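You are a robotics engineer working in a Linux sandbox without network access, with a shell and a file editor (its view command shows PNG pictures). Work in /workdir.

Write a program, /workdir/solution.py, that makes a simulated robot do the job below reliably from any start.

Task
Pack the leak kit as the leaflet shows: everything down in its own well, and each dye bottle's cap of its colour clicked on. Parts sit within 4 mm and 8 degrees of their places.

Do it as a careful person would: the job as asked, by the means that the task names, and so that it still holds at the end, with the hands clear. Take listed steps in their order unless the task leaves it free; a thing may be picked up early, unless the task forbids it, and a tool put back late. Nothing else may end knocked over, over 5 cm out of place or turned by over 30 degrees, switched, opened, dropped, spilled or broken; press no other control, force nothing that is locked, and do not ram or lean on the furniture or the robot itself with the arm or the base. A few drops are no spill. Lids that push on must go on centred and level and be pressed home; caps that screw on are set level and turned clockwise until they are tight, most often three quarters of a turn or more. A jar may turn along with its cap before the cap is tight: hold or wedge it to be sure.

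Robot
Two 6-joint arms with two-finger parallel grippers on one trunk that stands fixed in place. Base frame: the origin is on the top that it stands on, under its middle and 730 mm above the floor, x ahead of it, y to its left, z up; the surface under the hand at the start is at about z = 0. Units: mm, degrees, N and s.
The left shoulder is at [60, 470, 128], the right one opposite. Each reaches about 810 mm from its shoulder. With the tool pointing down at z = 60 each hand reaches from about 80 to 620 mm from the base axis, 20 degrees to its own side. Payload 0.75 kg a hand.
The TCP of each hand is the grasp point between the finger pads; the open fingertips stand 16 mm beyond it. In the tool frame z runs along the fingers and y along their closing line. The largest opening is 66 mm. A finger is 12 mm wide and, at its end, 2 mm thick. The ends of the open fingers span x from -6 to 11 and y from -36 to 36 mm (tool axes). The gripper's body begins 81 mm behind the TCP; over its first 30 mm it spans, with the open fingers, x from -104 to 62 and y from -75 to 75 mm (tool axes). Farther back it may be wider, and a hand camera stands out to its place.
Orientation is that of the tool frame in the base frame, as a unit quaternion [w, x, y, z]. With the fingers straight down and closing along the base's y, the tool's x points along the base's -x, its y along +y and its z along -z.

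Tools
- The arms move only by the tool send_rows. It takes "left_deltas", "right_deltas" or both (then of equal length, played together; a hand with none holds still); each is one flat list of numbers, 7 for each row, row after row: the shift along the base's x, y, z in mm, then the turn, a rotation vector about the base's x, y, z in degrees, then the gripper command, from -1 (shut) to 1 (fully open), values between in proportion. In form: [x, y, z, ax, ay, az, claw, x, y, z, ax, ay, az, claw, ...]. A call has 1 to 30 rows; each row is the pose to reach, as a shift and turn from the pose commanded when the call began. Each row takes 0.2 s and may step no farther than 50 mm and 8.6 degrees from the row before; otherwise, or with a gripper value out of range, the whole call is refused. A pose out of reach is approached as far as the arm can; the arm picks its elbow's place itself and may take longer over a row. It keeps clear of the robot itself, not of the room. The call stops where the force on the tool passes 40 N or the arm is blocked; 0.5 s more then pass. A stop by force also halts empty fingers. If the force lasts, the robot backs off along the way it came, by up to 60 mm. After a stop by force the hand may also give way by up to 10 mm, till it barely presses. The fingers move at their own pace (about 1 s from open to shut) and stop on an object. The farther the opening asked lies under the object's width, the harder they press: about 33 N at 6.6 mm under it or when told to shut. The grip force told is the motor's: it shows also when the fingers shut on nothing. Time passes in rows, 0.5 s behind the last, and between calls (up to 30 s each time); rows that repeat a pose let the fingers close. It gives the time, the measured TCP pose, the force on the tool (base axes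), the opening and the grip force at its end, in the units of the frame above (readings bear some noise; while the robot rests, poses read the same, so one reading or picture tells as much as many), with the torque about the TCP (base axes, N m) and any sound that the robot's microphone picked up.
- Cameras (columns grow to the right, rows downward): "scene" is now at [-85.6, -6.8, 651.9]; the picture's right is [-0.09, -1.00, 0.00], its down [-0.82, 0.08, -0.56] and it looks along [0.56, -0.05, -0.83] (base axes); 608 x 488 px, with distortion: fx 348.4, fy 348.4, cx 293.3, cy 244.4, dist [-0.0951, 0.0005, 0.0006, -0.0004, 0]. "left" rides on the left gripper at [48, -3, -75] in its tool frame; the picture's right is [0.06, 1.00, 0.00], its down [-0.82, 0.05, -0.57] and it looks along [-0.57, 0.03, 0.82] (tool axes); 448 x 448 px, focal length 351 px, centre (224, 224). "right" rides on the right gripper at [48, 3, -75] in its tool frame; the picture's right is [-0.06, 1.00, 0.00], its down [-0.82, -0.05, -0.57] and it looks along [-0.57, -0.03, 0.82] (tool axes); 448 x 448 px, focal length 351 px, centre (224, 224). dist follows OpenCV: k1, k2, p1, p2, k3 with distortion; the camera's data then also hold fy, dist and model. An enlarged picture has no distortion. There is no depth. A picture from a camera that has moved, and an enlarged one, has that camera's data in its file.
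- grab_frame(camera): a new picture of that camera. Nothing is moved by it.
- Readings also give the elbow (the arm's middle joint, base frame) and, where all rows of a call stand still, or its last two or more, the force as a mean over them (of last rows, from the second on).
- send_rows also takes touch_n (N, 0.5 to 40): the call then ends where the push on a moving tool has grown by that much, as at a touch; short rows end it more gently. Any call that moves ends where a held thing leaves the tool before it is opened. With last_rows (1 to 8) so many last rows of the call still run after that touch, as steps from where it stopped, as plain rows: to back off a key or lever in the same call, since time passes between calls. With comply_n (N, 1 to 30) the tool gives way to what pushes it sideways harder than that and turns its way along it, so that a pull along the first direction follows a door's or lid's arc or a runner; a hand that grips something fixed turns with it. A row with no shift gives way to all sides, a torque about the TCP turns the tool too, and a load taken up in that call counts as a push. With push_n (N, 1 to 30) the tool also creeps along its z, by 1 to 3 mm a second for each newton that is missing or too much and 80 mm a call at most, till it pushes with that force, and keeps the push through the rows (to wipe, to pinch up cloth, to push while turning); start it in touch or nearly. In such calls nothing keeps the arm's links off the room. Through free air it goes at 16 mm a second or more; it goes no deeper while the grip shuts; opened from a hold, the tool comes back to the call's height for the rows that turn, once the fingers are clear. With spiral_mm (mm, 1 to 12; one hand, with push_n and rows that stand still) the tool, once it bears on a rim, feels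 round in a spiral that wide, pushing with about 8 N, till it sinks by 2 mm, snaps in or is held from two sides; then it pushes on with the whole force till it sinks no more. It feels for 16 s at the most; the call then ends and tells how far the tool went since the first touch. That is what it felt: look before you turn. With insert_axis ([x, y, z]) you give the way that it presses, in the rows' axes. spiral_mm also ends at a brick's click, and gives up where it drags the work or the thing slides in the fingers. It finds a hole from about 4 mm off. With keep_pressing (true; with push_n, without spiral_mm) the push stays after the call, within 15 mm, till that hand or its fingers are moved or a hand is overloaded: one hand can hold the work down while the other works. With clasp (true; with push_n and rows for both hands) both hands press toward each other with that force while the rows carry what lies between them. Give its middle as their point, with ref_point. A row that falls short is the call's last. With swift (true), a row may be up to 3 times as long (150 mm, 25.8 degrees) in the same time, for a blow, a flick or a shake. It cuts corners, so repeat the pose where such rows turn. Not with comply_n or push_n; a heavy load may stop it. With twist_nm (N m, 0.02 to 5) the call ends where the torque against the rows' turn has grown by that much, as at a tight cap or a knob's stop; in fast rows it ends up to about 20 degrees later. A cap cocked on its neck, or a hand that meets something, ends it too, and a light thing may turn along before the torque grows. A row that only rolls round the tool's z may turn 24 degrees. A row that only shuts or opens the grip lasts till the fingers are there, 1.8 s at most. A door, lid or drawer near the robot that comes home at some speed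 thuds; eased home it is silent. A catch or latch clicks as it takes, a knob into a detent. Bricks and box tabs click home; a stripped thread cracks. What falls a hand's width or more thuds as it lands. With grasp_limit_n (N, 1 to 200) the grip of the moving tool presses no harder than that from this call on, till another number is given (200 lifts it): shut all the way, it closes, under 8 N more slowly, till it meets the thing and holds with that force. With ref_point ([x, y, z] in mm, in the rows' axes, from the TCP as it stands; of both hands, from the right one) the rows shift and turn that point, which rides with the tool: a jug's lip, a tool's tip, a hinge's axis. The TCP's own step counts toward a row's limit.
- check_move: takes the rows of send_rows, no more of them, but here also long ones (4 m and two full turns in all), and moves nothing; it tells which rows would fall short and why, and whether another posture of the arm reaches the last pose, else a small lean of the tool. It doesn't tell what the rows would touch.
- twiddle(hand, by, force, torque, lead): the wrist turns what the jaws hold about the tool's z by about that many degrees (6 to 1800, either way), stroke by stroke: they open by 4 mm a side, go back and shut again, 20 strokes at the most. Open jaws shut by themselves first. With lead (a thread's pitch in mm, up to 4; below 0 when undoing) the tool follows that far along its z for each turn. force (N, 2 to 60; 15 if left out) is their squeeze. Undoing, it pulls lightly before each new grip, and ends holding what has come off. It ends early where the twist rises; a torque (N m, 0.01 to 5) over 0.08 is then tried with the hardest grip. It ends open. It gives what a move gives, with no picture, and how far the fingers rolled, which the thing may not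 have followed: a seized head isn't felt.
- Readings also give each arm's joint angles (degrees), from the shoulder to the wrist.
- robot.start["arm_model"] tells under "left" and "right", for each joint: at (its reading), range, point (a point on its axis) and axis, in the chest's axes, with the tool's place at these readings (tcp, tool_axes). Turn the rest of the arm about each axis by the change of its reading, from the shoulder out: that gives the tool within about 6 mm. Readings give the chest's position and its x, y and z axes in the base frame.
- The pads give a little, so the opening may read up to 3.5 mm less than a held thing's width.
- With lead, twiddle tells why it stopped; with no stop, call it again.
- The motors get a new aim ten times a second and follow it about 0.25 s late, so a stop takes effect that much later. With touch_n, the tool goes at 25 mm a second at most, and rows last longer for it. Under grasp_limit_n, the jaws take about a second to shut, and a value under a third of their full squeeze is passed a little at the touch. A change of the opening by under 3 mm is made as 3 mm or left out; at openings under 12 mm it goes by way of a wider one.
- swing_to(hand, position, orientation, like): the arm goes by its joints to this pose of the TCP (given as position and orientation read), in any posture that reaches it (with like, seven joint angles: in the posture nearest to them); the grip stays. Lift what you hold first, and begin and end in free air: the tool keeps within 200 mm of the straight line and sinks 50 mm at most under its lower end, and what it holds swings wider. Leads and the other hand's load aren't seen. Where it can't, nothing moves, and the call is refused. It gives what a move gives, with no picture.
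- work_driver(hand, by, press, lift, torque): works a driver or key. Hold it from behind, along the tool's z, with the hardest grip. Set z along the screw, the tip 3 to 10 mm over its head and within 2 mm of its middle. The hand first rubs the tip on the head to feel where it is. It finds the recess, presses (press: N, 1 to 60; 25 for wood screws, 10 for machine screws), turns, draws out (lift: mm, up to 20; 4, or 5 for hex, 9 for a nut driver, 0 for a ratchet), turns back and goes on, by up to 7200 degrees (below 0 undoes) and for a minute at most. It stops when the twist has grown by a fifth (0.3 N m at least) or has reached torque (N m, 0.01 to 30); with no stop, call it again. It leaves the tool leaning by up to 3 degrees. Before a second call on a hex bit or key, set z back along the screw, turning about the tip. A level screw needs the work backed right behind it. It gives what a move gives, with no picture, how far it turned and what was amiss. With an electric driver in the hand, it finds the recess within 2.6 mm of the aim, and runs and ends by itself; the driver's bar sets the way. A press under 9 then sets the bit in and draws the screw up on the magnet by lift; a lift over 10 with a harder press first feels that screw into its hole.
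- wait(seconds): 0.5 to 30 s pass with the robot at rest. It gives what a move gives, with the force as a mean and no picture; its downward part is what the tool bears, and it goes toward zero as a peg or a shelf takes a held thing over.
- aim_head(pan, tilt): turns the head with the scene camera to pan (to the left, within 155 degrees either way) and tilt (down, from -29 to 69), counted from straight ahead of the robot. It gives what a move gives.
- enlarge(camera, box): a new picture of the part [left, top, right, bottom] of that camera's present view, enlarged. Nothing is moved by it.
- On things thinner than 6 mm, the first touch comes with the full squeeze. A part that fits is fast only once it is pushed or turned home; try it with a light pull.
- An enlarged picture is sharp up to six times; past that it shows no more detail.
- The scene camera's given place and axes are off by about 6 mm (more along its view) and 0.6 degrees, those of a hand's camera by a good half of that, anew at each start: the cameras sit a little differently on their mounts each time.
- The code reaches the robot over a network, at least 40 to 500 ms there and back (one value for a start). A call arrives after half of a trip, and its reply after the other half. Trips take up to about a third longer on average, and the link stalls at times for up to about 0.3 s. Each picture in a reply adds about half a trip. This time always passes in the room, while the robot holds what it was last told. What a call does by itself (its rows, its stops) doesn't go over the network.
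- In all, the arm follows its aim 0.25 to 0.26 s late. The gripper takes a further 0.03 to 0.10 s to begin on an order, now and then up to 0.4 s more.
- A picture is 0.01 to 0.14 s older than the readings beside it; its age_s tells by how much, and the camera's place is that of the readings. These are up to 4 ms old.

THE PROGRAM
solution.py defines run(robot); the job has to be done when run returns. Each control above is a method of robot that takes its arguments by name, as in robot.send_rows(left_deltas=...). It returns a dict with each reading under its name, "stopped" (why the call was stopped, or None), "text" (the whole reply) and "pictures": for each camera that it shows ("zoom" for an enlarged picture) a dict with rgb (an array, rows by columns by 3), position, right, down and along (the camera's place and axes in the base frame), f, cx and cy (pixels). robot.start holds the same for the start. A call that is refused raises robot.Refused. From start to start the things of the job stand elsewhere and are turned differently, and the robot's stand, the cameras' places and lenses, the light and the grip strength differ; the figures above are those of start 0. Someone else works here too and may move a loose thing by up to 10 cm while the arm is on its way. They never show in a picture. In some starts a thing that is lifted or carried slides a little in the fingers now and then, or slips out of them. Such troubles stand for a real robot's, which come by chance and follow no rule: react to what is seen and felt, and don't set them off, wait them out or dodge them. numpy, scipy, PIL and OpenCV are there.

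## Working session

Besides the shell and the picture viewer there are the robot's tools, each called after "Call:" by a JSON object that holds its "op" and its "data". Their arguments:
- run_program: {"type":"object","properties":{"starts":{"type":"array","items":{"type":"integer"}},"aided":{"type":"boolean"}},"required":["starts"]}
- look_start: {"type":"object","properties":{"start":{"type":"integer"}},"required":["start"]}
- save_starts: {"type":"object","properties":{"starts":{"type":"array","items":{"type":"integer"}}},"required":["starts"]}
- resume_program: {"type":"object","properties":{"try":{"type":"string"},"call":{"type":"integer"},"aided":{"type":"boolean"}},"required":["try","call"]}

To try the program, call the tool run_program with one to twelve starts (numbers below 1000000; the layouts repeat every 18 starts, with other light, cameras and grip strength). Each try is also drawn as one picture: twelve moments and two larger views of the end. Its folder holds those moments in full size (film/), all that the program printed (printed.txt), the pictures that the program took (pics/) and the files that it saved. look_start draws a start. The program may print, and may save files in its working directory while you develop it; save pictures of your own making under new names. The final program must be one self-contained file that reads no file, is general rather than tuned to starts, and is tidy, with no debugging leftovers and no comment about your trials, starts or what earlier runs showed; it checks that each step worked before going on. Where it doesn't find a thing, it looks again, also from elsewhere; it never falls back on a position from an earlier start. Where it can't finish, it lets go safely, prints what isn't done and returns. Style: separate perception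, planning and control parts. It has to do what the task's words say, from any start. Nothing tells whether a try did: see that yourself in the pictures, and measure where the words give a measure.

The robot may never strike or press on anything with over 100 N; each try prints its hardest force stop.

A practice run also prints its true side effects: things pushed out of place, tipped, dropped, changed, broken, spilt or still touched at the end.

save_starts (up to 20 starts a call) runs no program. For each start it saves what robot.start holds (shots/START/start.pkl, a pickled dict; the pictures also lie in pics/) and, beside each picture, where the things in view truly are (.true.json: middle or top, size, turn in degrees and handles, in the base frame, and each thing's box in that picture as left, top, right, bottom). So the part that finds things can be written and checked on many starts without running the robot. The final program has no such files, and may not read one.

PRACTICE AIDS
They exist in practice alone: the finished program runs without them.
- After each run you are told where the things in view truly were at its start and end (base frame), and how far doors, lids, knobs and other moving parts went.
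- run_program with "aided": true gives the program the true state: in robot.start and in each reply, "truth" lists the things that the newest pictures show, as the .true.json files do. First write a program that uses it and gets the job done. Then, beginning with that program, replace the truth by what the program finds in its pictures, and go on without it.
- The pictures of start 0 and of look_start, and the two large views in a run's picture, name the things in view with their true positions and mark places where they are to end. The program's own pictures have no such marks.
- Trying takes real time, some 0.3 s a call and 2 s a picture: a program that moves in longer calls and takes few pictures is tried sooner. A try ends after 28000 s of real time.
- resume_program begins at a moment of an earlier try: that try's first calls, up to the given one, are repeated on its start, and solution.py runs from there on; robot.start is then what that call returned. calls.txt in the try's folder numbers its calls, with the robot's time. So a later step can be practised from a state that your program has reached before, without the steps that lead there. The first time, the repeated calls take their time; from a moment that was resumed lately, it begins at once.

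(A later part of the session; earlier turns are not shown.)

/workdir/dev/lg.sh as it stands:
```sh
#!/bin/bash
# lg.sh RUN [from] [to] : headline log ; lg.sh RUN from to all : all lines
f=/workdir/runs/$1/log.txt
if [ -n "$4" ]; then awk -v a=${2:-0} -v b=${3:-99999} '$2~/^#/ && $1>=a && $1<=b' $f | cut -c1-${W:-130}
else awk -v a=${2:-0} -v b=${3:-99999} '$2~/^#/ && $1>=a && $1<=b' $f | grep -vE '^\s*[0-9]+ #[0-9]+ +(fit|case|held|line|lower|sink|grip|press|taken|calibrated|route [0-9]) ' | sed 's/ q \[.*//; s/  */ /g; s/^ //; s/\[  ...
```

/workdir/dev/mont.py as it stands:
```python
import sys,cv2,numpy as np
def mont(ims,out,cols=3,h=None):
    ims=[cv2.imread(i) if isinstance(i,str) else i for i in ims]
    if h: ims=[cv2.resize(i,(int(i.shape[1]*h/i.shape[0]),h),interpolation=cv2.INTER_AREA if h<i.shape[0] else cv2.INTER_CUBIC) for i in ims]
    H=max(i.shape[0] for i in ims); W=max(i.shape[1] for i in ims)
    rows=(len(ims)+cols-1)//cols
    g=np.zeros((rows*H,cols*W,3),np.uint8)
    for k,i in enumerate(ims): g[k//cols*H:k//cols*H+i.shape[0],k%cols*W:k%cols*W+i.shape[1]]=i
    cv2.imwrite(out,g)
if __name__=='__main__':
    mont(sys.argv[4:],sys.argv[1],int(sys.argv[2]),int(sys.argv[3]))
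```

Call:
{"op": "run_program", "data": {"starts": [46,53,72,44,47,48,51,52,63,57,58,68], "aided": true}}

```text
start 46: the program ran to its end; ended at 1136 s after 769 calls; force stops 0; side effects: none; picture: runs/032_start46/film.png
truly, at the start (base frame, mm): widest drain bung middle [549.0, 168.0, 37.0], turned -18.0 degrees; wide drain bung middle [365.0, -300.0, 37.0], turned 90.0 degrees; narrow drain bung middle [273.0, 210.0, 25.0], turned 40.0 degrees; narrowest drain bung middle [457.0, -343.0, 37.0], turned 171.0 degrees; dye bottle middle [345.0, 319.0, 48.0], turned 64.0 degrees; dye bottle middle [284.0, -322.0, 36.0], turned -119.0 degrees; dye bottle middle [331.0, 199.0, 48.0], turned 170.0 degrees; sniffer bell middle [624.0, -460.0, 38.0], turned -24.0 degrees; pressure gauge middle [476.0, -466.0, 25.0], turned -14.0 degrees; smoke pellet pack middle [607.0, 282.0, 30.0], turned 82.0 degrees; purple torch middle [605.0, -210.0, 31.0], turned 90.0 degrees; long listening rod middle [605.0, -55.0, 26.0], turned 90.0 degrees; short listening rod middle [605.0, 100.0, 26.0], turned 90.0 degrees; bottle cap middle [655.0, -134.0, 22.0], turned -106.0 degrees; bottle cap middle [507.0, 260.0, 22.0], turned 70.0 degrees; bottle cap middle [541.0, -258.0, 22.0], turned 94.0 degrees
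truly, at the end (base frame, mm): widest drain bung middle [373.0, -188.0, 49.0], turned -90.0 degrees; wide drain bung middle [372.0, -121.0, 49.0], turned -91.0 degrees; narrow drain bung middle [373.0, -66.0, 49.0], turned -87.0 degrees; narrowest drain bung middle [372.0, -18.0, 49.0], turned -89.0 degrees; dye bottle middle [438.0, -194.0, 56.0], turned -132.0 degrees; dye bottle middle [438.0, -145.0, 56.0], turned -59.0 degrees; dye bottle middle [438.0, -96.0, 56.0], turned -72.0 degrees; sniffer bell middle [374.0, 44.0, 52.0], turned 82.0 degrees; pressure gauge middle [436.0, -26.0, 40.0], turned 90.0 degrees; smoke pellet pack middle [438.0, 51.0, 42.0], turned 90.0 degrees; purple torch middle [498.0, -157.0, 41.0], turned 89.0 degrees; long listening rod middle [485.0, -2.0, 41.0], turned 90.0 degrees; short listening rod middle [515.0, -1.0, 41.0], turned 89.0 degrees; bottle cap middle [438.0, -194.0, 88.0], turned 178.0 degrees; bottle cap middle [438.0, -145.0, 88.0], turned 102.0 degrees; bottle cap middle [438.0, -96.0, 88.0], turned -77.0 degrees
setback: it is not where it was
The kit is packed.

start 53: the program ran to its end; ended at 2038 s after 1552 calls; force stops 0; side effects: kit torch is still touched; kit case is still touched; picture: runs/032_start53/film.png
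truly, at the start (base frame, mm): widest drain bung middle [387.0, 477.0, 37.0], turned 142.0 degrees; wide drain bung middle [473.0, -151.0, 37.0], turned 90.0 degrees; narrow drain bung middle [412.0, 347.0, 37.0], turned -107.0 degrees; narrowest drain bung middle [619.0, -249.0, 37.0], turned 137.0 degrees; dye bottle middle [505.0, 389.0, 48.0], turned 74.0 degrees; dye bottle middle [359.0, -201.0, 48.0], turned -51.0 degrees; dye bottle middle [311.0, 407.0, 14.0], turned 83.0 degrees; sniffer bell middle [523.0, -239.0, 38.0], turned 61.0 degrees; pressure gauge middle [418.0, -309.0, 25.0], turned 40.0 degrees; smoke pellet pack middle [522.0, 305.0, 30.0], turned 13.0 degrees; purple torch middle [655.0, -60.0, 31.0], turned 90.0 degrees; long listening rod middle [655.0, 95.0, 26.0], turned 90.0 degrees; short listening rod middle [656.0, 250.0, 26.0], turned 90.0 degrees; bottle cap middle [649.0, -185.0, 22.0], turned 110.0 degrees; bottle cap middle [503.0, 435.0, 22.0], turned -4.0 degrees; bottle cap middle [545.0, -154.0, 22.0], turned -15.0 degrees
truly, at the end (base frame, mm): widest drain bung middle [396.0, -22.0, 49.0], turned 79.0 degrees; wide drain bung middle [398.0, 42.0, 49.0], turned 82.0 degrees; narrow drain bung middle [401.0, 98.0, 49.0], turned -92.0 degrees; narrowest drain bung middle [403.0, 146.0, 49.0], turned -93.0 degrees; dye bottle middle [498.0, 398.0, 48.0], turned 71.0 degrees; dye bottle middle [325.0, -185.0, 48.0], turned -53.0 degrees; dye bottle middle [311.0, 407.0, 14.0], turned 83.0 degrees; sniffer bell middle [406.0, 209.0, 52.0], turned 89.0 degrees; pressure gauge middle [466.0, 136.0, 40.0], turned 87.0 degrees; smoke pellet pack middle [471.0, 213.0, 42.0], turned -93.0 degrees; purple torch middle [549.0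, -6.0, 56.0], turned 90.0 degrees; long listening rod middle [517.0, 158.0, 41.0], turned 87.0 degrees; short listening rod middle [546.0, 158.0, 41.0], turned 87.0 degrees; bottle cap middle [615.0, -180.0, 22.0], turned 71.0 degrees; bottle cap middle [518.0, -153.0, 22.0], turned -53.0 degrees; leak kit job board middle [513.0, 88.0, 16.0], turned 87.0 degrees
setback: stopped in row 7 (right hand): the arm was blocked; the commanded pose is now the measured one
setback: it does not go in
setback: it does not go in
too many blocks

start 72: the program ran to its end; ended at 1243 s after 852 calls; force stops 0; side effects: none; picture: runs/032_start72/film.png
truly, at the start (base frame, mm): widest drain bung middle [465.0, 300.0, 37.0], turned 90.0 degrees; wide drain bung middle [356.0, -386.0, 37.0], turned 14.0 degrees; narrow drain bung middle [365.0, 160.0, 37.0], turned 90.0 degrees; narrowest drain bung middle [559.0, -348.0, 37.0], turned -61.0 degrees; dye bottle middle [497.0, 212.0, 48.0], turned 125.0 degrees; dye bottle middle [246.0, -356.0, 14.0], turned -87.0 degrees; dye bottle middle [361.0, 212.0, 48.0], turned 21.0 degrees; sniffer bell middle [450.0, -478.0, 38.0], turned 150.0 degrees; pressure gauge middle [483.0, -356.0, 25.0], turned 70.0 degrees; smoke pellet pack middle [579.0, 258.0, 30.0], turned -33.0 degrees; purple torch middle [605.0, -210.0, 31.0], turned 90.0 degrees; long listening rod middle [605.0, -55.0, 26.0], turned 90.0 degrees; short listening rod middle [605.0, 100.0, 26.0], turned 90.0 degrees; bottle cap middle [640.0, -370.0, 22.0], turned 32.0 degrees; bottle cap middle [372.0, 317.0, 22.0], turned -115.0 degrees; bottle cap middle [640.0, -98.0, 22.0], turned -179.0 degrees
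truly, at the end (base frame, mm): widest drain bung middle [374.0, -187.0, 49.0], turned -90.0 degrees; wide drain bung middle [373.0, -121.0, 49.0], turned 92.0 degrees; narrow drain bung middle [374.0, -65.0, 49.0], turned -89.0 degrees; narrowest drain bung middle [373.0, -17.0, 49.0], turned -90.0 degrees; dye bottle middle [439.0, -196.0, 56.0], turned -55.0 degrees; dye bottle middle [438.0, -144.0, 56.0], turned -101.0 degrees; dye bottle middle [438.0, -96.0, 56.0], turned 83.0 degrees; sniffer bell middle [373.0, 45.0, 52.0], turned 106.0 degrees; pressure gauge middle [439.0, -24.0, 40.0], turned 90.0 degrees; smoke pellet pack middle [438.0, 54.0, 42.0], turned 90.0 degrees; purple torch middle [500.0, -156.0, 41.0], turned 90.0 degrees; long listening rod middle [486.0, -1.0, 41.0], turned 90.0 degrees; short listening rod middle [516.0, 0.0, 41.0], turned 90.0 degrees; bottle cap middle [439.0, -196.0, 88.0], turned -138.0 degrees; bottle cap middle [438.0, -144.0, 88.0], turned 101.0 degrees; bottle cap middle [438.0, -96.0, 88.0], turned -93.0 degrees
The kit is packed.

start 44: the program ran to its end; ended at 1375 s after 829 calls; force stops 0; side effects: none; picture: runs/032_start44/film.png
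truly, at the start (base frame, mm): widest drain bung middle [602.0, 290.0, 37.0], turned 56.0 degrees; wide drain bung middle [362.0, -226.0, 37.0], turned 140.0 degrees; narrow drain bung middle [397.0, 179.0, 37.0], turned 108.0 degrees; narrowest drain bung middle [575.0, -427.0, 37.0], turned 25.0 degrees; dye bottle middle [547.0, 219.0, 48.0], turned 112.0 degrees; dye bottle middle [339.0, -291.0, 48.0], turned 45.0 degrees; dye bottle middle [275.0, 226.0, 36.0], turned -124.0 degrees; sniffer bell middle [438.0, -418.0, 38.0], turned 85.0 degrees; pressure gauge middle [467.0, -320.0, 25.0], turned 0.0 degrees; smoke pellet pack middle [568.0, 373.0, 30.0], turned -21.0 degrees; purple torch middle [605.0, -160.0, 31.0], turned 90.0 degrees; long listening rod middle [605.0, -5.0, 26.0], turned 90.0 degrees; short listening rod middle [605.0, 150.0, 26.0], turned 90.0 degrees; bottle cap middle [577.0, -238.0, 22.0], turned -92.0 degrees; bottle cap middle [552.0, 176.0, 22.0], turned -179.0 degrees; bottle cap middle [551.0, -291.0, 22.0], turned 28.0 degrees
truly, at the end (base frame, mm): widest drain bung middle [374.0, -136.0, 49.0], turned -90.0 degrees; wide drain bung middle [373.0, -72.0, 49.0], turned -90.0 degrees; narrow drain bung middle [372.0, -13.0, 50.0], turned -90.0 degrees; narrowest drain bung middle [372.0, 33.0, 49.0], turned -90.0 degrees; dye bottle middle [439.0, -145.0, 56.0], turned -128.0 degrees; dye bottle middle [437.0, -95.0, 56.0], turned -31.0 degrees; dye bottle middle [437.0, -46.0, 56.0], turned -34.0 degrees; sniffer bell middle [372.0, 96.0, 52.0], turned 100.0 degrees; pressure gauge middle [437.0, 26.0, 40.0], turned 90.0 degrees; smoke pellet pack middle [438.0, 103.0, 42.0], turned 90.0 degrees; purple torch middle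 [496.0, -105.0, 41.0], turned 90.0 degrees; long listening rod middle [484.0, 52.0, 41.0], turned 89.0 degrees; short listening rod middle [516.0, 50.0, 41.0], turned 90.0 degrees; bottle cap middle [439.0, -145.0, 88.0], turned -115.0 degrees; bottle cap middle [437.0, -95.0, 88.0], turned 165.0 degrees; bottle cap middle [437.0, -46.0, 88.0], turned -140.0 degrees
setback: it is not where it was
The kit is packed.

start 47: the program ran to its end; ended at 1019 s after 760 calls; force stops 0; side effects: none; picture: runs/032_start47/film.png
truly, at the start (base frame, mm): widest drain bung middle [486.0, 256.0, 37.0], turned -107.0 degrees; wide drain bung middle [277.0, -351.0, 25.0], turned -67.0 degrees; narrow drain bung middle [423.0, 134.0, 37.0], turned 149.0 degrees; narrowest drain bung middle [473.0, -402.0, 37.0], turned 132.0 degrees; dye bottle middle [608.0, 256.0, 48.0], turned -150.0 degrees; dye bottle middle [354.0, -265.0, 48.0], turned -105.0 degrees; dye bottle middle [289.0, 217.0, 36.0], turned -142.0 degrees; sniffer bell middle [368.0, -471.0, 38.0], turned 170.0 degrees; pressure gauge middle [458.0, -309.0, 25.0], turned -170.0 degrees; smoke pellet pack middle [321.0, 318.0, 30.0], turned 22.0 degrees; purple torch middle [605.0, -210.0, 31.0], turned 90.0 degrees; long listening rod middle [605.0, -55.0, 26.0], turned 90.0 degrees; short listening rod middle [605.0, 100.0, 26.0], turned 90.0 degrees; bottle cap middle [532.0, -267.0, 22.0], turned -1.0 degrees; bottle cap middle [583.0, 343.0, 22.0], turned 51.0 degrees; bottle cap middle [609.0, -393.0, 22.0], turned 0.0 degrees
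truly, at the end (base frame, mm): widest drain bung middle [373.0, -187.0, 49.0], turned -90.0 degrees; wide drain bung middle [373.0, -121.0, 49.0], turned -89.0 degrees; narrow drain bung middle [372.0, -63.0, 50.0], turned 90.0 degrees; narrowest drain bung middle [372.0, -18.0, 50.0], turned -90.0 degrees; dye bottle middle [438.0, -195.0, 56.0], turned -4.0 degrees; dye bottle middle [438.0, -145.0, 56.0], turned -105.0 degrees; dye bottle middle [437.0, -94.0, 56.0], turned -22.0 degrees; sniffer bell middle [372.0, 46.0, 52.0], turned -40.0 degrees; pressure gauge middle [438.0, -25.0, 40.0], turned 91.0 degrees; smoke pellet pack middle [437.0, 54.0, 42.0], turned -90.0 degrees; purple torch middle [499.0, -155.0, 41.0], turned 90.0 degrees; long listening rod middle [485.0, -1.0, 41.0], turned 90.0 degrees; short listening rod middle [516.0, -1.0, 41.0], turned 90.0 degrees; bottle cap middle [438.0, -195.0, 88.0], turned -44.0 degrees; bottle cap middle [438.0, -145.0, 88.0], turned 114.0 degrees; bottle cap middle [437.0, -94.0, 88.0], turned -153.0 degrees
setback: it is not where it was
The kit is packed.

start 48: the program ran to its end; ended at 1331 s after 733 calls; force stops 0; side effects: kit rod short on the floor; picture: runs/032_start48/film.png
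truly, at the start (base frame, mm): widest drain bung middle [470.0, 374.0, 37.0], turned -46.0 degrees; wide drain bung middle [277.0, -219.0, 25.0], turned -165.0 degrees; narrow drain bung middle [403.0, 258.0, 37.0], turned -28.0 degrees; narrowest drain bung middle [346.0, -381.0, 37.0], turned -48.0 degrees; dye bottle middle [549.0, 270.0, 48.0], turned -18.0 degrees; dye bottle middle [269.0, -282.0, 36.0], turned -154.0 degrees; dye bottle middle [320.0, 310.0, 48.0], turned -10.0 degrees; sniffer bell middle [452.0, -209.0, 38.0], turned 179.0 degrees; pressure gauge middle [627.0, -316.0, 25.0], turned -97.0 degrees; smoke pellet pack middle [645.0, 345.0, 30.0], turned 127.0 degrees; purple torch middle [605.0, -110.0, 31.0], turned 90.0 degrees; long listening rod middle [605.0, 45.0, 26.0], turned 90.0 degrees; short listening rod middle [606.0, 200.0, 26.0], turned 90.0 degrees; bottle cap middle [440.0, -284.0, 22.0], turned 102.0 degrees; bottle cap middle [562.0, 373.0, 22.0], turned -136.0 degrees; bottle cap middle [644.0, -96.0, 22.0], turned -78.0 degrees
truly, at the end (base frame, mm): widest drain bung middle [371.0, -88.0, 50.0], turned -93.0 degrees; wide drain bung middle [373.0, -22.0, 50.0], turned -90.0 degrees; narrow drain bung middle [372.0, 34.0, 49.0], turned -93.0 degrees; narrowest drain bung middle [373.0, 81.0, 49.0], turned -90.0 degrees; dye bottle middle [549.0, 270.0, 48.0], turned -18.0 degrees; dye bottle middle [269.0, -282.0, 36.0], turned -154.0 degrees; dye bottle middle [320.0, 310.0, 48.0], turned -10.0 degrees; sniffer bell middle [372.0, 145.0, 52.0], turned -91.0 degrees; pressure gauge middle [437.0, 74.0, 40.0], turned 91.0 degrees; smoke pellet pack middle [437.0, 153.0, 42.0], turned 89.0 degrees; purple torch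 middle [605.0, -110.0, 31.0], turned 90.0 degrees; long listening rod middle [486.0, 100.0, 41.0], turned 90.0 degrees; bottle cap middle [440.0, -284.0, 22.0], turned 102.0 degrees; bottle cap middle [562.0, 373.0, 22.0], turned -136.0 degrees; bottle cap middle [644.0, -96.0, 22.0], turned -78.0 degrees
setback: it is not where it was
setback: stopped in row 6 (left hand): the held thing left the tool; the commanded pose is now the measured one
setback: the short rod is not found
setback: the short rod is not found
setback: the short rod is not found
setback: the short rod is not found
setback: the short rod is not found
setback: the short rod is not found
too many setbacks

start 51: the program ran to its end; ended at 1472 s after 1030 calls; force stops 0; side effects: none; picture: runs/032_start51/film.png
truly, at the start (base frame, mm): widest drain bung middle [548.0, 422.0, 37.0], turned -1.0 degrees; wide drain bung middle [414.0, -181.0, 37.0], turned 130.0 degrees; narrow drain bung middle [312.0, 342.0, 37.0], turned 30.0 degrees; narrowest drain bung middle [624.0, -382.0, 37.0], turned 67.0 degrees; dye bottle middle [451.0, 300.0, 48.0], turned -178.0 degrees; dye bottle middle [392.0, -256.0, 48.0], turned 33.0 degrees; dye bottle middle [386.0, 274.0, 48.0], turned 68.0 degrees; sniffer bell middle [654.0, -218.0, 38.0], turned 98.0 degrees; pressure gauge middle [440.0, -371.0, 25.0], turned 149.0 degrees; smoke pellet pack middle [635.0, 389.0, 30.0], turned 157.0 degrees; purple torch middle [605.0, -110.0, 31.0], turned 90.0 degrees; long listening rod middle [605.0, 45.0, 26.0], turned 90.0 degrees; short listening rod middle [605.0, 200.0, 26.0], turned 90.0 degrees; bottle cap middle [331.0, -356.0, 22.0], turned 114.0 degrees; bottle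 cap middle [644.0, 134.0, 22.0], turned 79.0 degrees; bottle cap middle [535.0, -159.0, 22.0], turned -21.0 degrees
truly, at the end (base frame, mm): widest drain bung middle [373.0, -86.0, 50.0], turned -91.0 degrees; wide drain bung middle [374.0, -21.0, 49.0], turned -90.0 degrees; narrow drain bung middle [373.0, 35.0, 49.0], turned -90.0 degrees; narrowest drain bung middle [373.0, 83.0, 49.0], turned 85.0 degrees; dye bottle middle [438.0, -96.0, 56.0], turned -122.0 degrees; dye bottle middle [438.0, -45.0, 56.0], turned -30.0 degrees; dye bottle middle [438.0, 5.0, 56.0], turned 141.0 degrees; sniffer bell middle [373.0, 143.0, 52.0], turned -142.0 degrees; pressure gauge middle [437.0, 74.0, 40.0], turned 90.0 degrees; smoke pellet pack middle [439.0, 152.0, 42.0], turned 89.0 degrees; purple torch middle [498.0, -56.0, 41.0], turned 90.0 degrees; long listening rod middle [551.0, 70.0, 19.0], turned 90.0 degrees; short listening rod middle [514.0, 100.0, 41.0], turned 90.0 degrees; bottle cap middle [438.0, -96.0, 88.0], turned -91.0 degrees; bottle cap middle [438.0, -45.0, 88.0], turned -162.0 degrees; bottle cap middle [438.0, 5.0, 88.0], turned -166.0 degrees
setback: stopped in row 8 (left hand): the held thing left the tool; the commanded pose is now the measured one
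setback: it is not where it was
Not packed: long rod

start 52: the program ran to its end; ended at 1275 s after 954 calls; force stops 0; side effects: none; picture: runs/032_start52/film.png
truly, at the start (base frame, mm): widest drain bung middle [548.0, 206.0, 37.0], turned 149.0 degrees; wide drain bung middle [381.0, -269.0, 37.0], turned -23.0 degrees; narrow drain bung middle [389.0, 172.0, 37.0], turned 120.0 degrees; narrowest drain bung middle [676.0, -353.0, 37.0], turned -33.0 degrees; dye bottle middle [664.0, 205.0, 48.0], turned -33.0 degrees; dye bottle middle [446.0, -279.0, 48.0], turned -156.0 degrees; dye bottle middle [469.0, 202.0, 48.0], turned -55.0 degrees; sniffer bell middle [417.0, -465.0, 38.0], turned -73.0 degrees; pressure gauge middle [565.0, -293.0, 25.0], turned 103.0 degrees; smoke pellet pack middle [399.0, 312.0, 30.0], turned -166.0 degrees; purple torch middle [655.0, -210.0, 31.0], turned 90.0 degrees; long listening rod middle [655.0, -55.0, 26.0], turned 90.0 degrees; short listening rod middle [655.0, 100.0, 26.0], turned 90.0 degrees; bottle cap middle [622.0, -37.0, 22.0], turned -170.0 degrees; bottle cap middle [446.0, 321.0, 22.0], turned 80.0 degrees; bottle cap middle [545.0, -463.0, 22.0], turned -174.0 degrees
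truly, at the end (base frame, mm): widest drain bung middle [422.0, -188.0, 50.0], turned 90.0 degrees; wide drain bung middle [422.0, -120.0, 50.0], turned -90.0 degrees; narrow drain bung middle [423.0, -64.0, 49.0], turned 91.0 degrees; narrowest drain bung middle [424.0, -16.0, 49.0], turned 84.0 degrees; dye bottle middle [488.0, -196.0, 56.0], turned -18.0 degrees; dye bottle middle [488.0, -145.0, 56.0], turned -23.0 degrees; dye bottle middle [488.0, -95.0, 56.0], turned 16.0 degrees; sniffer bell middle [422.0, 45.0, 52.0], turned 48.0 degrees; pressure gauge middle [487.0, -25.0, 40.0], turned 91.0 degrees; smoke pellet pack middle [487.0, 54.0, 42.0], turned 90.0 degrees; purple torch middle [549.0, -155.0, 41.0], turned 90.0 degrees; long listening rod middle [536.0, 0.0, 41.0], turned 90.0 degrees; short listening rod middle [566.0, -1.0, 41.0], turned 90.0 degrees; bottle cap middle [488.0, -196.0, 88.0], turned -136.0 degrees; bottle cap middle [488.0, -145.0, 88.0], turned 103.0 degrees; bottle cap middle [488.0, -95.0, 88.0], turned -100.0 degrees
setback: it is not where it was
The kit is packed.

start 63: the program ran to its end; ended at 1537 s after 959 calls; force stops 0; side effects: none; picture: runs/032_start63/film.png
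truly, at the start (base frame, mm): widest drain bung middle [340.0, 323.0, 37.0], turned -10.0 degrees; wide drain bung middle [282.0, -374.0, 25.0], turned 63.0 degrees; narrow drain bung middle [416.0, 154.0, 37.0], turned -135.0 degrees; narrowest drain bung middle [488.0, -442.0, 37.0], turned -89.0 degrees; dye bottle middle [444.0, 223.0, 48.0], turned 56.0 degrees; dye bottle middle [414.0, -368.0, 48.0], turned 75.0 degrees; dye bottle middle [257.0, 182.0, 14.0], turned -88.0 degrees; pressure gauge middle [453.0, -288.0, 25.0], turned -144.0 degrees; smoke pellet pack middle [504.0, 152.0, 30.0], turned -178.0 degrees; purple torch middle [605.0, -210.0, 31.0], turned 90.0 degrees; long listening rod middle [605.0, -55.0, 26.0], turned 90.0 degrees; short listening rod middle [605.0, 100.0, 26.0], turned 90.0 degrees; bottle cap middle [572.0, -124.0, 22.0], turned -66.0 degrees; bottle cap middle [564.0, -54.0, 22.0], turned 137.0 degrees; bottle cap middle [574.0, -475.0, 22.0], turned 27.0 degrees; leaflet middle [186.0, -111.0, 133.0], turned 88.0 degrees
truly, at the end (base frame, mm): widest drain bung middle [373.0, -187.0, 49.0], turned 90.0 degrees; wide drain bung middle [372.0, -119.0, 49.0], turned -90.0 degrees; narrow drain bung middle [373.0, -63.0, 49.0], turned 90.0 degrees; narrowest drain bung middle [373.0, -17.0, 49.0], turned -90.0 degrees; dye bottle middle [438.0, -196.0, 56.0], turned -77.0 degrees; dye bottle middle [437.0, -145.0, 56.0], turned 0.0 degrees; dye bottle middle [437.0, -95.0, 56.0], turned 56.0 degrees; sniffer bell middle [372.0, 46.0, 52.0], turned 117.0 degrees; pressure gauge middle [437.0, -25.0, 40.0], turned 90.0 degrees; smoke pellet pack middle [438.0, 54.0, 42.0], turned 90.0 degrees; purple torch middle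 [497.0, -156.0, 41.0], turned 90.0 degrees; long listening rod middle [486.0, -1.0, 41.0], turned 89.0 degrees; short listening rod middle [516.0, -1.0, 41.0], turned 90.0 degrees; bottle cap middle [438.0, -196.0, 88.0], turned -139.0 degrees; bottle cap middle [437.0, -145.0, 88.0], turned -107.0 degrees; bottle cap middle [437.0, -95.0, 88.0], turned -162.0 degrees
setback: stopped in row 12 (right hand): the held thing left the tool; the commanded pose is now the measured one
The kit is packed.

start 57: the program ran to its end; ended at 1050 s after 817 calls; force stops 0; side effects: none; picture: runs/032_start57/film.png
truly, at the start (base frame, mm): widest drain bung middle [579.0, 315.0, 37.0], turned 154.0 degrees; wide drain bung middle [415.0, -150.0, 37.0], turned 90.0 degrees; narrow drain bung middle [466.0, 329.0, 37.0], turned 15.0 degrees; narrowest drain bung middle [405.0, -328.0, 37.0], turned 12.0 degrees; dye bottle middle [672.0, 397.0, 48.0], turned -111.0 degrees; dye bottle middle [441.0, -224.0, 48.0], turned -152.0 degrees; dye bottle middle [316.0, 346.0, 36.0], turned 33.0 degrees; sniffer bell middle [679.0, -331.0, 38.0], turned -131.0 degrees; pressure gauge middle [597.0, -228.0, 25.0], turned -4.0 degrees; smoke pellet pack middle [576.0, 393.0, 30.0], turned 174.0 degrees; purple torch middle [655.0, -60.0, 31.0], turned 90.0 degrees; long listening rod middle [655.0, 95.0, 26.0], turned 90.0 degrees; short listening rod middle [656.0, 250.0, 26.0], turned 90.0 degrees; bottle cap middle [503.0, -228.0, 22.0], turned 85.0 degrees; bottle cap middle [489.0, 398.0, 22.0], turned 111.0 degrees; bottle cap middle [611.0, -1.0, 22.0], turned -77.0 degrees
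truly, at the end (base frame, mm): widest drain bung middle [424.0, -37.0, 49.0], turned 90.0 degrees; wide drain bung middle [423.0, 28.0, 49.0], turned -90.0 degrees; narrow drain bung middle [423.0, 84.0, 49.0], turned -90.0 degrees; narrowest drain bung middle [422.0, 133.0, 49.0], turned -90.0 degrees; dye bottle middle [487.0, -45.0, 56.0], turned -109.0 degrees; dye bottle middle [488.0, 5.0, 56.0], turned 86.0 degrees; dye bottle middle [487.0, 56.0, 56.0], turned 93.0 degrees; sniffer bell middle [421.0, 196.0, 52.0], turned 146.0 degrees; pressure gauge middle [488.0, 127.0, 40.0], turned 90.0 degrees; smoke pellet pack middle [489.0, 202.0, 42.0], turned -90.0 degrees; purple torch middle [548.0, -6.0, 41.0], turned 90.0 degrees; long listening rod middle [535.0, 151.0, 41.0], turned 89.0 degrees; short listening rod middle [566.0, 150.0, 41.0], turned 90.0 degrees; bottle cap middle [487.0, -45.0, 88.0], turned -58.0 degrees; bottle cap middle [488.0, 5.0, 88.0], turned 143.0 degrees; bottle cap middle [487.0, 56.0, 88.0], turned -167.0 degrees
truly, parts that move: kitchen scale tare button slides from 0 (shut) to 2 (open) mm: -0 at the start, -0 to -0 on the way, -0 at the end
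The kit is packed.

start 58: the program ran to its end; ended at 1623 s after 1036 calls; force stops 0; side effects: none; picture: runs/032_start58/film.png
truly, at the start (base frame, mm): widest drain bung middle [484.0, 331.0, 37.0], turned -87.0 degrees; wide drain bung middle [429.0, -282.0, 37.0], turned 95.0 degrees; narrow drain bung middle [475.0, 235.0, 37.0], turned -96.0 degrees; narrowest drain bung middle [582.0, -474.0, 37.0], turned 55.0 degrees; dye bottle middle [383.0, 329.0, 48.0], turned 54.0 degrees; dye bottle middle [307.0, -331.0, 14.0], turned 102.0 degrees; dye bottle middle [334.0, 177.0, 36.0], turned 136.0 degrees; sniffer bell middle [573.0, -354.0, 38.0], turned 142.0 degrees; pressure gauge middle [667.0, -471.0, 25.0], turned 151.0 degrees; smoke pellet pack middle [628.0, 308.0, 30.0], turned 41.0 degrees; purple torch middle [655.0, -210.0, 31.0], turned 90.0 degrees; long listening rod middle [655.0, -55.0, 26.0], turned 90.0 degrees; short listening rod middle [655.0, 100.0, 26.0], turned 90.0 degrees; bottle cap middle [690.0, -87.0, 22.0], turned 33.0 degrees; bottle cap middle [712.0, 193.0, 21.0], turned 156.0 degrees; bottle cap middle [493.0, -346.0, 22.0], turned -20.0 degrees
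truly, at the end (base frame, mm): widest drain bung middle [423.0, -185.0, 49.0], turned -86.0 degrees; wide drain bung middle [423.0, -122.0, 49.0], turned -89.0 degrees; narrow drain bung middle [424.0, -64.0, 49.0], turned -89.0 degrees; narrowest drain bung middle [423.0, -15.0, 49.0], turned 91.0 degrees; dye bottle middle [487.0, -195.0, 56.0], turned 143.0 degrees; dye bottle middle [488.0, -145.0, 56.0], turned -50.0 degrees; dye bottle middle [487.0, -94.0, 56.0], turned -100.0 degrees; sniffer bell middle [423.0, 45.0, 52.0], turned -82.0 degrees; pressure gauge middle [488.0, -24.0, 40.0], turned 89.0 degrees; smoke pellet pack middle [487.0, 53.0, 42.0], turned 89.0 degrees; purple torch middle [549.0, -156.0, 41.0], turned 90.0 degrees; long listening rod middle [534.0, 0.0, 41.0], turned 90.0 degrees; short listening rod middle [565.0, 1.0, 41.0], turned 90.0 degrees; bottle cap middle [487.0, -195.0, 88.0], turned -152.0 degrees; bottle cap middle [488.0, -145.0, 88.0], turned -72.0 degrees; bottle cap middle [487.0, -94.0, 88.0], turned -150.0 degrees
setback: the fingers did not close on it
setback: the fingers did not close on it
The kit is packed.

start 68: the program ran to its end; ended at 1066 s after 756 calls; force stops 0; side effects: none; picture: runs/032_start68/film.png
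truly, at the start (base frame, mm): widest drain bung middle [629.0, 201.0, 37.0], turned -87.0 degrees; wide drain bung middle [275.0, -382.0, 25.0], turned 108.0 degrees; narrow drain bung middle [365.0, 160.0, 37.0], turned 90.0 degrees; narrowest drain bung middle [541.0, -407.0, 37.0], turned -52.0 degrees; dye bottle middle [523.0, 256.0, 48.0], turned -147.0 degrees; dye bottle middle [366.0, -273.0, 48.0], turned -177.0 degrees; dye bottle middle [245.0, 260.0, 14.0], turned 88.0 degrees; sniffer bell middle [631.0, -448.0, 38.0], turned -7.0 degrees; pressure gauge middle [467.0, -370.0, 25.0], turned 0.0 degrees; smoke pellet pack middle [474.0, 281.0, 30.0], turned 4.0 degrees; purple torch middle [605.0, -210.0, 31.0], turned 90.0 degrees; long listening rod middle [605.0, -55.0, 26.0], turned 90.0 degrees; short listening rod middle [605.0, 100.0, 26.0], turned 90.0 degrees; bottle cap middle [501.0, -255.0, 22.0], turned -166.0 degrees; bottle cap middle [620.0, 289.0, 22.0], turned -128.0 degrees; bottle cap middle [410.0, -465.0, 22.0], turned -150.0 degrees
truly, at the end (base frame, mm): widest drain bung middle [373.0, -187.0, 49.0], turned -90.0 degrees; wide drain bung middle [374.0, -120.0, 51.0], turned 90.0 degrees; narrow drain bung middle [374.0, -64.0, 49.0], turned -90.0 degrees; narrowest drain bung middle [374.0, -16.0, 49.0], turned -90.0 degrees; dye bottle middle [439.0, -194.0, 56.0], turned 2.0 degrees; dye bottle middle [440.0, -145.0, 56.0], turned -12.0 degrees; dye bottle middle [439.0, -95.0, 56.0], turned 135.0 degrees; sniffer bell middle [373.0, 45.0, 52.0], turned 113.0 degrees; pressure gauge middle [440.0, -23.0, 40.0], turned 90.0 degrees; smoke pellet pack middle [439.0, 54.0, 42.0], turned -91.0 degrees; purple torch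 middle [497.0, -155.0, 41.0], turned 90.0 degrees; long listening rod middle [484.0, -1.0, 41.0], turned 90.0 degrees; short listening rod middle [517.0, 1.0, 41.0], turned 90.0 degrees; bottle cap middle [439.0, -194.0, 88.0], turned -28.0 degrees; bottle cap middle [440.0, -145.0, 88.0], turned 89.0 degrees; bottle cap middle [439.0, -95.0, 88.0], turned -89.0 degrees
The kit is packed.
```

```bash
cd /workdir; grep -nE "SETBACK|STOPPED|BLOCKED|CASE MOVED|GONE" runs/032_start53/log.txt | sed 's/  */ /g' | cut -c1-130 | head -12; echo; grep -nE "SETBACK|STOPPED|SOUND" runs/032_start48/log.txt | sed 's/  */ /g' | cut -c1-130 | head -5; echo;  grep -nE "SETBACK|STOPPED|SOUND" runs/032_start51/log.txt | sed 's/  */ /g' | cut -c1-130 | head -5
```

```text
638:1120 #821 STOPPED stopped in row 7 (right hand): the arm was blocked; the commanded pose is now the measured one
639:1120 #821 SETBACK stopped in row 7 (right hand): the arm was blocked; the commanded pose is now the measured one
659:1138 #839 GONE ['red bottle', 'green bottle', 'blue cap', 'green cap']
696:1194 #879 BLOCKED torch TRUE [-10. -2.3 -2.9] tilt 36 yaw 90.0
721:1241 #916 BLOCKED torch TRUE [-10.5 -2.5 -3.6] tilt 36 yaw 90.0
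739:1262 #934 BLOCKED torch TRUE [-10.3 -2.4 -3.6] tilt 35 yaw 90.0
757:1289 #956 BLOCKED torch TRUE [-10.1 -2.2 -3.3] tilt 34 yaw 90.0
780:1318 #982 BLOCKED torch TRUE [-10.6 -2.4 -2.8] tilt 34 yaw 90.0
805:1359 #1015 BLOCKED torch TRUE [-10.2 -2.7 -2.8] tilt 33 yaw 90.0
806:1361 #1016 SETBACK it does not go in
855:1445 #1075 GONE ['torch']
925:1516 #1134 BLOCKED torch TRUE [-9.6 -2.1 -2.5] tilt 10 yaw 90.0

114: 272 #165 SETBACK it is not where it was
333: 716 #473 STOPPED stopped in row 6 (left hand): the held thing left the tool; the commanded pose is now the measured one
334: 716 #473 SOUND heard: thud
335: 716 #473 SETBACK stopped in row 6 (left hand): the held thing left the tool; the commanded pose is now the measured one
361: 840 #529 SETBACK the short rod is not found

311: 596 #450 STOPPED stopped in row 8 (left hand): the held thing left the tool; the commanded pose is now the measured one
312: 596 #450 SETBACK stopped in row 8 (left hand): the held thing left the tool; the commanded pose is now the measured one
323: 630 #467 SETBACK it is not where it was
583:1081 #799 SOUND heard: snap
613:1138 #844 SOUND heard: snap
```

```bash
cd /workdir && W=150 dev/lg.sh 032_start53 0 1200 | grep -vE "stray|PACKED|DRIFT" | cut -c1-150 | tail -42; echo; W=170 dev/lg.sh 032_start53 1085 1140 all | sed 's/  */ /g'
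```

```text
628 #455 both d186 q0.90/323 d187 q0.90/323 [0. -0.1 0.2 -0.1 0.3 -0.6]
628 #458 TAKE narrow bung left [421.9 349.3 36.9] tilt 0 w 17.00
642 #468 SET narrow bung final cost 0.94 tilt 0 lift -0.0
664 #484 both d196 q0.89/335 d197 q0.89/335 [-0. -0. 0.2 -0.2 0. -0.1]
664 #487 TAKE narrowest bung right [630.1 -247.2 37. ] tilt 40 w 17.00
682 #499 SET narrowest bung [410.2 130.8 42. ] cost 9.09 tilt 41 lift 0.0
709 #515 LEFT narrowest bung [-22.6 -3.8 18.1 0.3 0.5 -0.6] TRUE [-9.1 -2. -2. ] tilt 0 yaw -90.0
716 #519 TAKE narrowest bung left [410.1 131. 67. ] tilt 1 w 17.00
732 #531 SET narrowest bung final cost 0.97 tilt 1 lift 0.0
761 #554 both d219 q0.93/281 d220 q0.93/281 [-0. 0. -0.1 0.3 0. -0.2]
761 #557 TAKE pack left [533.8 308.4 29.7] tilt 1 w 28.00
779 #569 SET pack final cost 3.33 tilt 1 lift 6.7
814 #593 both d231 q1.00/121 d232 q1.00/121 [0.8 0.3 1.4 0.1 -0.2 0. ]
814 #596 TAKE gauge right [420.5 -315.9 24.7] tilt 20 w 51.20
834 #608 SET gauge [522.5 -16. 42. ] cost 12.88 tilt 20 lift 0.0
859 #622 LEFT gauge [24.5 -131.6 14.8 -0.1 -0.2 -0.2] TRUE [-10.3 -1.2 -1.3] tilt 0 yaw 90.0
866 #626 TAKE gauge left [522.3 -16.6 54.3] tilt 40 w 51.20
881 #637 SET gauge final cost 4.39 tilt 40 lift 9.2
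917 #666 both d256 q0.75/747 d257 q0.75/747 [-0. 0.2 0.4 0.3 0.3 -0. ]
917 #669 TAKE bell right [534.3 -237.5 38.1] tilt 19 w 15.80
935 #680 SET bell [494.5 4.9 42. ] cost 8.58 tilt 20 lift 0.0
953 #694 LEFT bell [62.4 -193.1 15.1 0.1 0.1 0. ] TRUE [-10. -1.7 -1.1] tilt 0 yaw 121.0
962 #699 TAKE bell left [495. 3.7 67.1] tilt 30 w 15.80
979 #711 SET bell final cost 0.57 tilt 30 lift 0.0
999 #727 both d282 q0.91/298 d283 q0.91/298 [0. 0.1 0.2 -0. 0.1 0. ]
999 #730 TAKE long rod left [668.4 97.5 25.8] tilt 33 w 14.10
1017 #742 SET long rod final cost 8.58 tilt 10 lift 8.7
1058 #774 both d297 q0.73/176 d298 q0.73/176 [0. 0.1 0.5 -0.9 -0. 0.1]
1058 #777 TAKE short rod left [667.9 252.9 26.1] tilt 19 w 14.10
1078 #790 SET short rod final cost 8.64 tilt 10 lift 8.8
1096 #803 both d311 q0.76/203 d312 q0.76/203 [0. -0.1 0.9 -1.2 -0. -0. ]
1096 #806 TAKE torch right [667.8 -57.8 31.8] tilt 48 w 23.90
1117 #820 SET torch final cost 9.16 tilt 40 lift 11.2
1120 #821 STOPPED stopped in row 7 (right hand): the arm was blocked; the commanded pose is now the measured one
1120 #821 SETBACK stopped in row 7 (right hand): the arm was blocked; the commanded pose is now the measured one
1122 #823 SET torch [461.1 -292.1 24. ] cost 21.38 tilt 40 lift 2.7
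1138 #836 LEFT torch [-96.7 -288.3 -16.5 0.5 0. -29.7] TRUE [-11.3 -2.8 -0.6] tilt 34 yaw 60.0
1138 #839 GONE ['red bottle', 'green bottle', 'blue cap', 'green cap']
1145 #843 FOUND [('red bottle', [346.0, -188.0, 36.0]), ('green bottle', [511.0, 401.0, 48.0]), ('blue cap', [532.0, -151.0, 22.0]), ('green cap', [62
1145 #847 TAKE torch right [461.2 -291.2 24.6] tilt 41 w 23.90
1166 #858 SET torch final cost 8.31 tilt 37 lift 11.2
1194 #879 BLOCKED torch TRUE [-10. -2.3 -2.9] tilt 36 yaw 90.0

1085 #795 lower [-0.4 0.8 -1.7 0.1 0.4 -0.2] 1
1085 #795 stray [ 0.4 -0.8 -0.1 -0.4 0.2] h-1.7 F [2 0 4]
1085 #796 held d307 q0.83/127 [-0.1 0.1 0.3 0.1 -0.6 -0.2] w 12.60 
1087 #798 grip 32.10 -> 31.30 0.10
1090 #801 case d308 q0.76/247 [-0.1 0. 0.2 0. -0. -0. ]
1090 #801 fit short rod d309 q0.64/123 [-0.6 1.1 -0.4 -0.6 -0. -1.6]
1090 #801 fit short rod d310 q0.90/130 [-1.4 1.1 -1.7 -0.7 -0. 0.1]
1096 #803 both d311 q0.76/203 d312 q0.76/203 [ 0. -0.1 0.9 -1.2 -0. -0. ]
1096 #803 PACKED short rod [-1.4 1.1 -0.8 -1.9 -0. 0.1] TRUE [-9.3 -2.2 0.5] tilt 11 yaw 90.0
1096 #806 TAKE torch right [667.8 -57.8 31.8] tilt 48 w 23.90 q [26.3 61.9 36.6 37.5 44.9 91.4]
1103 #809 fit torch d313 q0.61/107 [-1.4 0.3 0.1 -0.1 0. 0.1]
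1103 #809 fit torch d314 q0.57/114 [-0.2 -0. -1.7 2.2 0. 1.6]
1106 #811 fit torch d315 q0.68/129 [-0.2 -0.7 0.1 0.5 0. 0.4]
1106 #811 fit torch d316 q0.85/130 [ 0.5 -1.2 -1.4 2.7 0. 1.3]
1112 #815 line [-0.7 0.4 0.2 0.2 -0.1] -> [-0.3 0.3 -0.1 -0. -0.2] h7 3
1114 #817 lower [ 0.1 -0.4 -0.5 0.1 0. 0.4] 2
1116 #818 grip 0.00 -> 22.80 22.20
1116 #818 taken True TRUE [-11.9 -0.3 0.5] tilt 5 yaw 90.0
1117 #820 held d317 q0.72/108 [ 1.2 0.2 0.5 -0. 0. 0.1] w 22.80 
1117 #820 SET torch final cost 9.16 tilt 40 lift 11.2 q [ 31.9 61.1 30.9 39.5 69.8 117.6]
1120 #821 STOPPED stopped in row 7 (right hand): the arm was blocked; the commanded pose is now the measured one
1120 #821 SETBACK stopped in row 7 (right hand): the arm was blocked; the commanded pose is now the measured one
1122 #823 SET torch [ 461.1 -292.1 24. ] cost 21.38 tilt 40 lift 2.7 q [ 7.7 13.7 124.1 70. 35.1 76.4]
1128 #825 case d318 q0.00/0 [0. 0. 0. 0. 0. 0.]
1128 #825 case d319 q0.00/0 [0. 0. 0. 0. 0. 0.]
1128 #825 held d320 q0.85/117 [ 0.1 -0.2 0. -0.2 -2.7 0.1] w 22.80 
1130 #827 line [-0.2 1.6 1.9 -1.8 0.3] -> [-0.1 0.3 1.4 -0.9 0.1] h12 2
1130 #828 case d321 q0.00/0 [0. 0. 0. 0. 0. 0.]
1130 #828 case d322 q0.00/0 [0. 0. 0. 0. 0. 0.]
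1130 #828 held d323 q0.89/118 [ 0.4 0. -0.2 0. -0.6 -0. ] w 22.80 
1132 #829 line [-0.2 0.2 1.4 -2.2 0.1] -> [ 0. 0. 1.5 -1.9 -0.3] h12 1
1132 #830 case d324 q0.00/0 [0. 0. 0. 0. 0. 0.]
1132 #830 case d325 q0.00/0 [0. 0. 0. 0. 0. 0.]
1132 #830 held d326 q0.92/118 [ 0.1 0. -0. 0. -0.1 -0. ] w 22.80 
1132 #830 line [ 0. -0. 1.4 -2.2 -0.3] -> [ 0. -0. 1.4 -2.2 -0.3] h12 0
1134 #831 lower [-0.8 -0.2 0.1 -1.7 2.1 0.6] 1
1136 #833 grip 41.90 -> 41.80 0.00
1138 #836 case d327 q0.00/0 [0. 0. 0. 0. 0. 0.]
1138 #836 case d328 q0.00/0 [0. 0. 0. 0. 0. 0.]
1138 #836 fit torch d329 q0.79/149 [ 0.2 0.9 0.7 0.4 -0.3 0.4]
1138 #836 LEFT torch [ -96.7 -288.3 -16.5 0.5 0. -29.7] TRUE [-11.3 -2.8 -0.6] tilt 34 yaw 60.0
1138 #839 GONE ['red bottle', 'green bottle', 'blue cap', 'green cap']
```

```bash
cd /workdir && python3 dev/mont.py tmp/m.png 3 400 runs/032_start53/d0313.jpg runs/032_start53/d0316.jpg runs/032_start53/d0317.jpg runs/032_start53/d0320.jpg runs/032_start53/d0329.jpg; W=150 dev/lg.sh 032_start53 0 630 | grep -vE "stray|DRIFT|both" | cut -c1-110 | head -20; grep -E "^ *82[01]" runs/032_start53/calls.txt | cut -c1-300; ls runs/032_start53/film
```

```text
9 #11 FOUND 16 missing [] 4.59
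114 #68 TAKE widest bung left [396.7 479.4 36.9] tilt 40 w 17.00
128 #78 SET widest bung final cost 7.27 tilt 40 lift -0.0
160 #99 LEFT widest bung [-1.4 0.3 0.4 -0.1 0.2 -8.9] TRUE [-9.6 -2.1 -0.3] tilt 0 yaw 81.0
160 #102 TAKE widest bung right [431.6 -34.9 49.3] tilt 0 w 17.00
177 #112 PRESS ON widest bung
193 #125 LEFT widest bung [-1. 0.3 0.5 0.4 0.1 -8.3] TRUE [-9.1 -2.1 -0.4] tilt 0 yaw 82.0
193 #128 TAKE widest bung right [432.1 -34.9 49.4] tilt 0 w 17.00
208 #136 PRESS ON widest bung
224 #149 LEFT widest bung [0.2 0.2 0.5 0.4 0.2 -10.5] TRUE [-9.3 -2.1 -0.4] tilt 0 yaw 80.0
224 #152 TAKE widest bung right [433.3 -34.9 49.4] tilt 0 w 17.00
239 #160 PRESS ON widest bung
256 #173 LEFT widest bung [-0.1 0.9 0.4 0.6 0.1 -8.9] TRUE [-9.9 -1.7 -0.3] tilt 0 yaw 81.0
256 #176 TAKE widest bung right [432.9 -34.3 49.3] tilt 1 w 17.00
270 #184 PRESS ON widest bung
288 #197 LEFT widest bung [1.4 0.5 0.6 0.5 0.1 -8.2] TRUE [-9.4 -2.3 -0.5] tilt 0 yaw 82.0
288 #200 TAKE widest bung right [434.4 -34.7 49.5] tilt 1 w 17.00
304 #209 PRESS ON widest bung
320 #222 LEFT widest bung [1.3 0.5 0.6 0.3 0.1 -8.4] TRUE [-10.4 -2.4 -0.5] tilt 0 yaw 82.0
320 #225 TAKE widest bung right [434.4 -34.7 49.5] tilt 0 w 17.00
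820 1117.4 s grab_frame
821 1119.5 s send_rows
00_0s.png
01_49s.png
02_119s.png
03_188s.png
04_295s.png
05_453s.png
06_694s.png
07_855s.png
08_1052s.png
09_1294s.png
10_1689s.png
11_2038s.png
```

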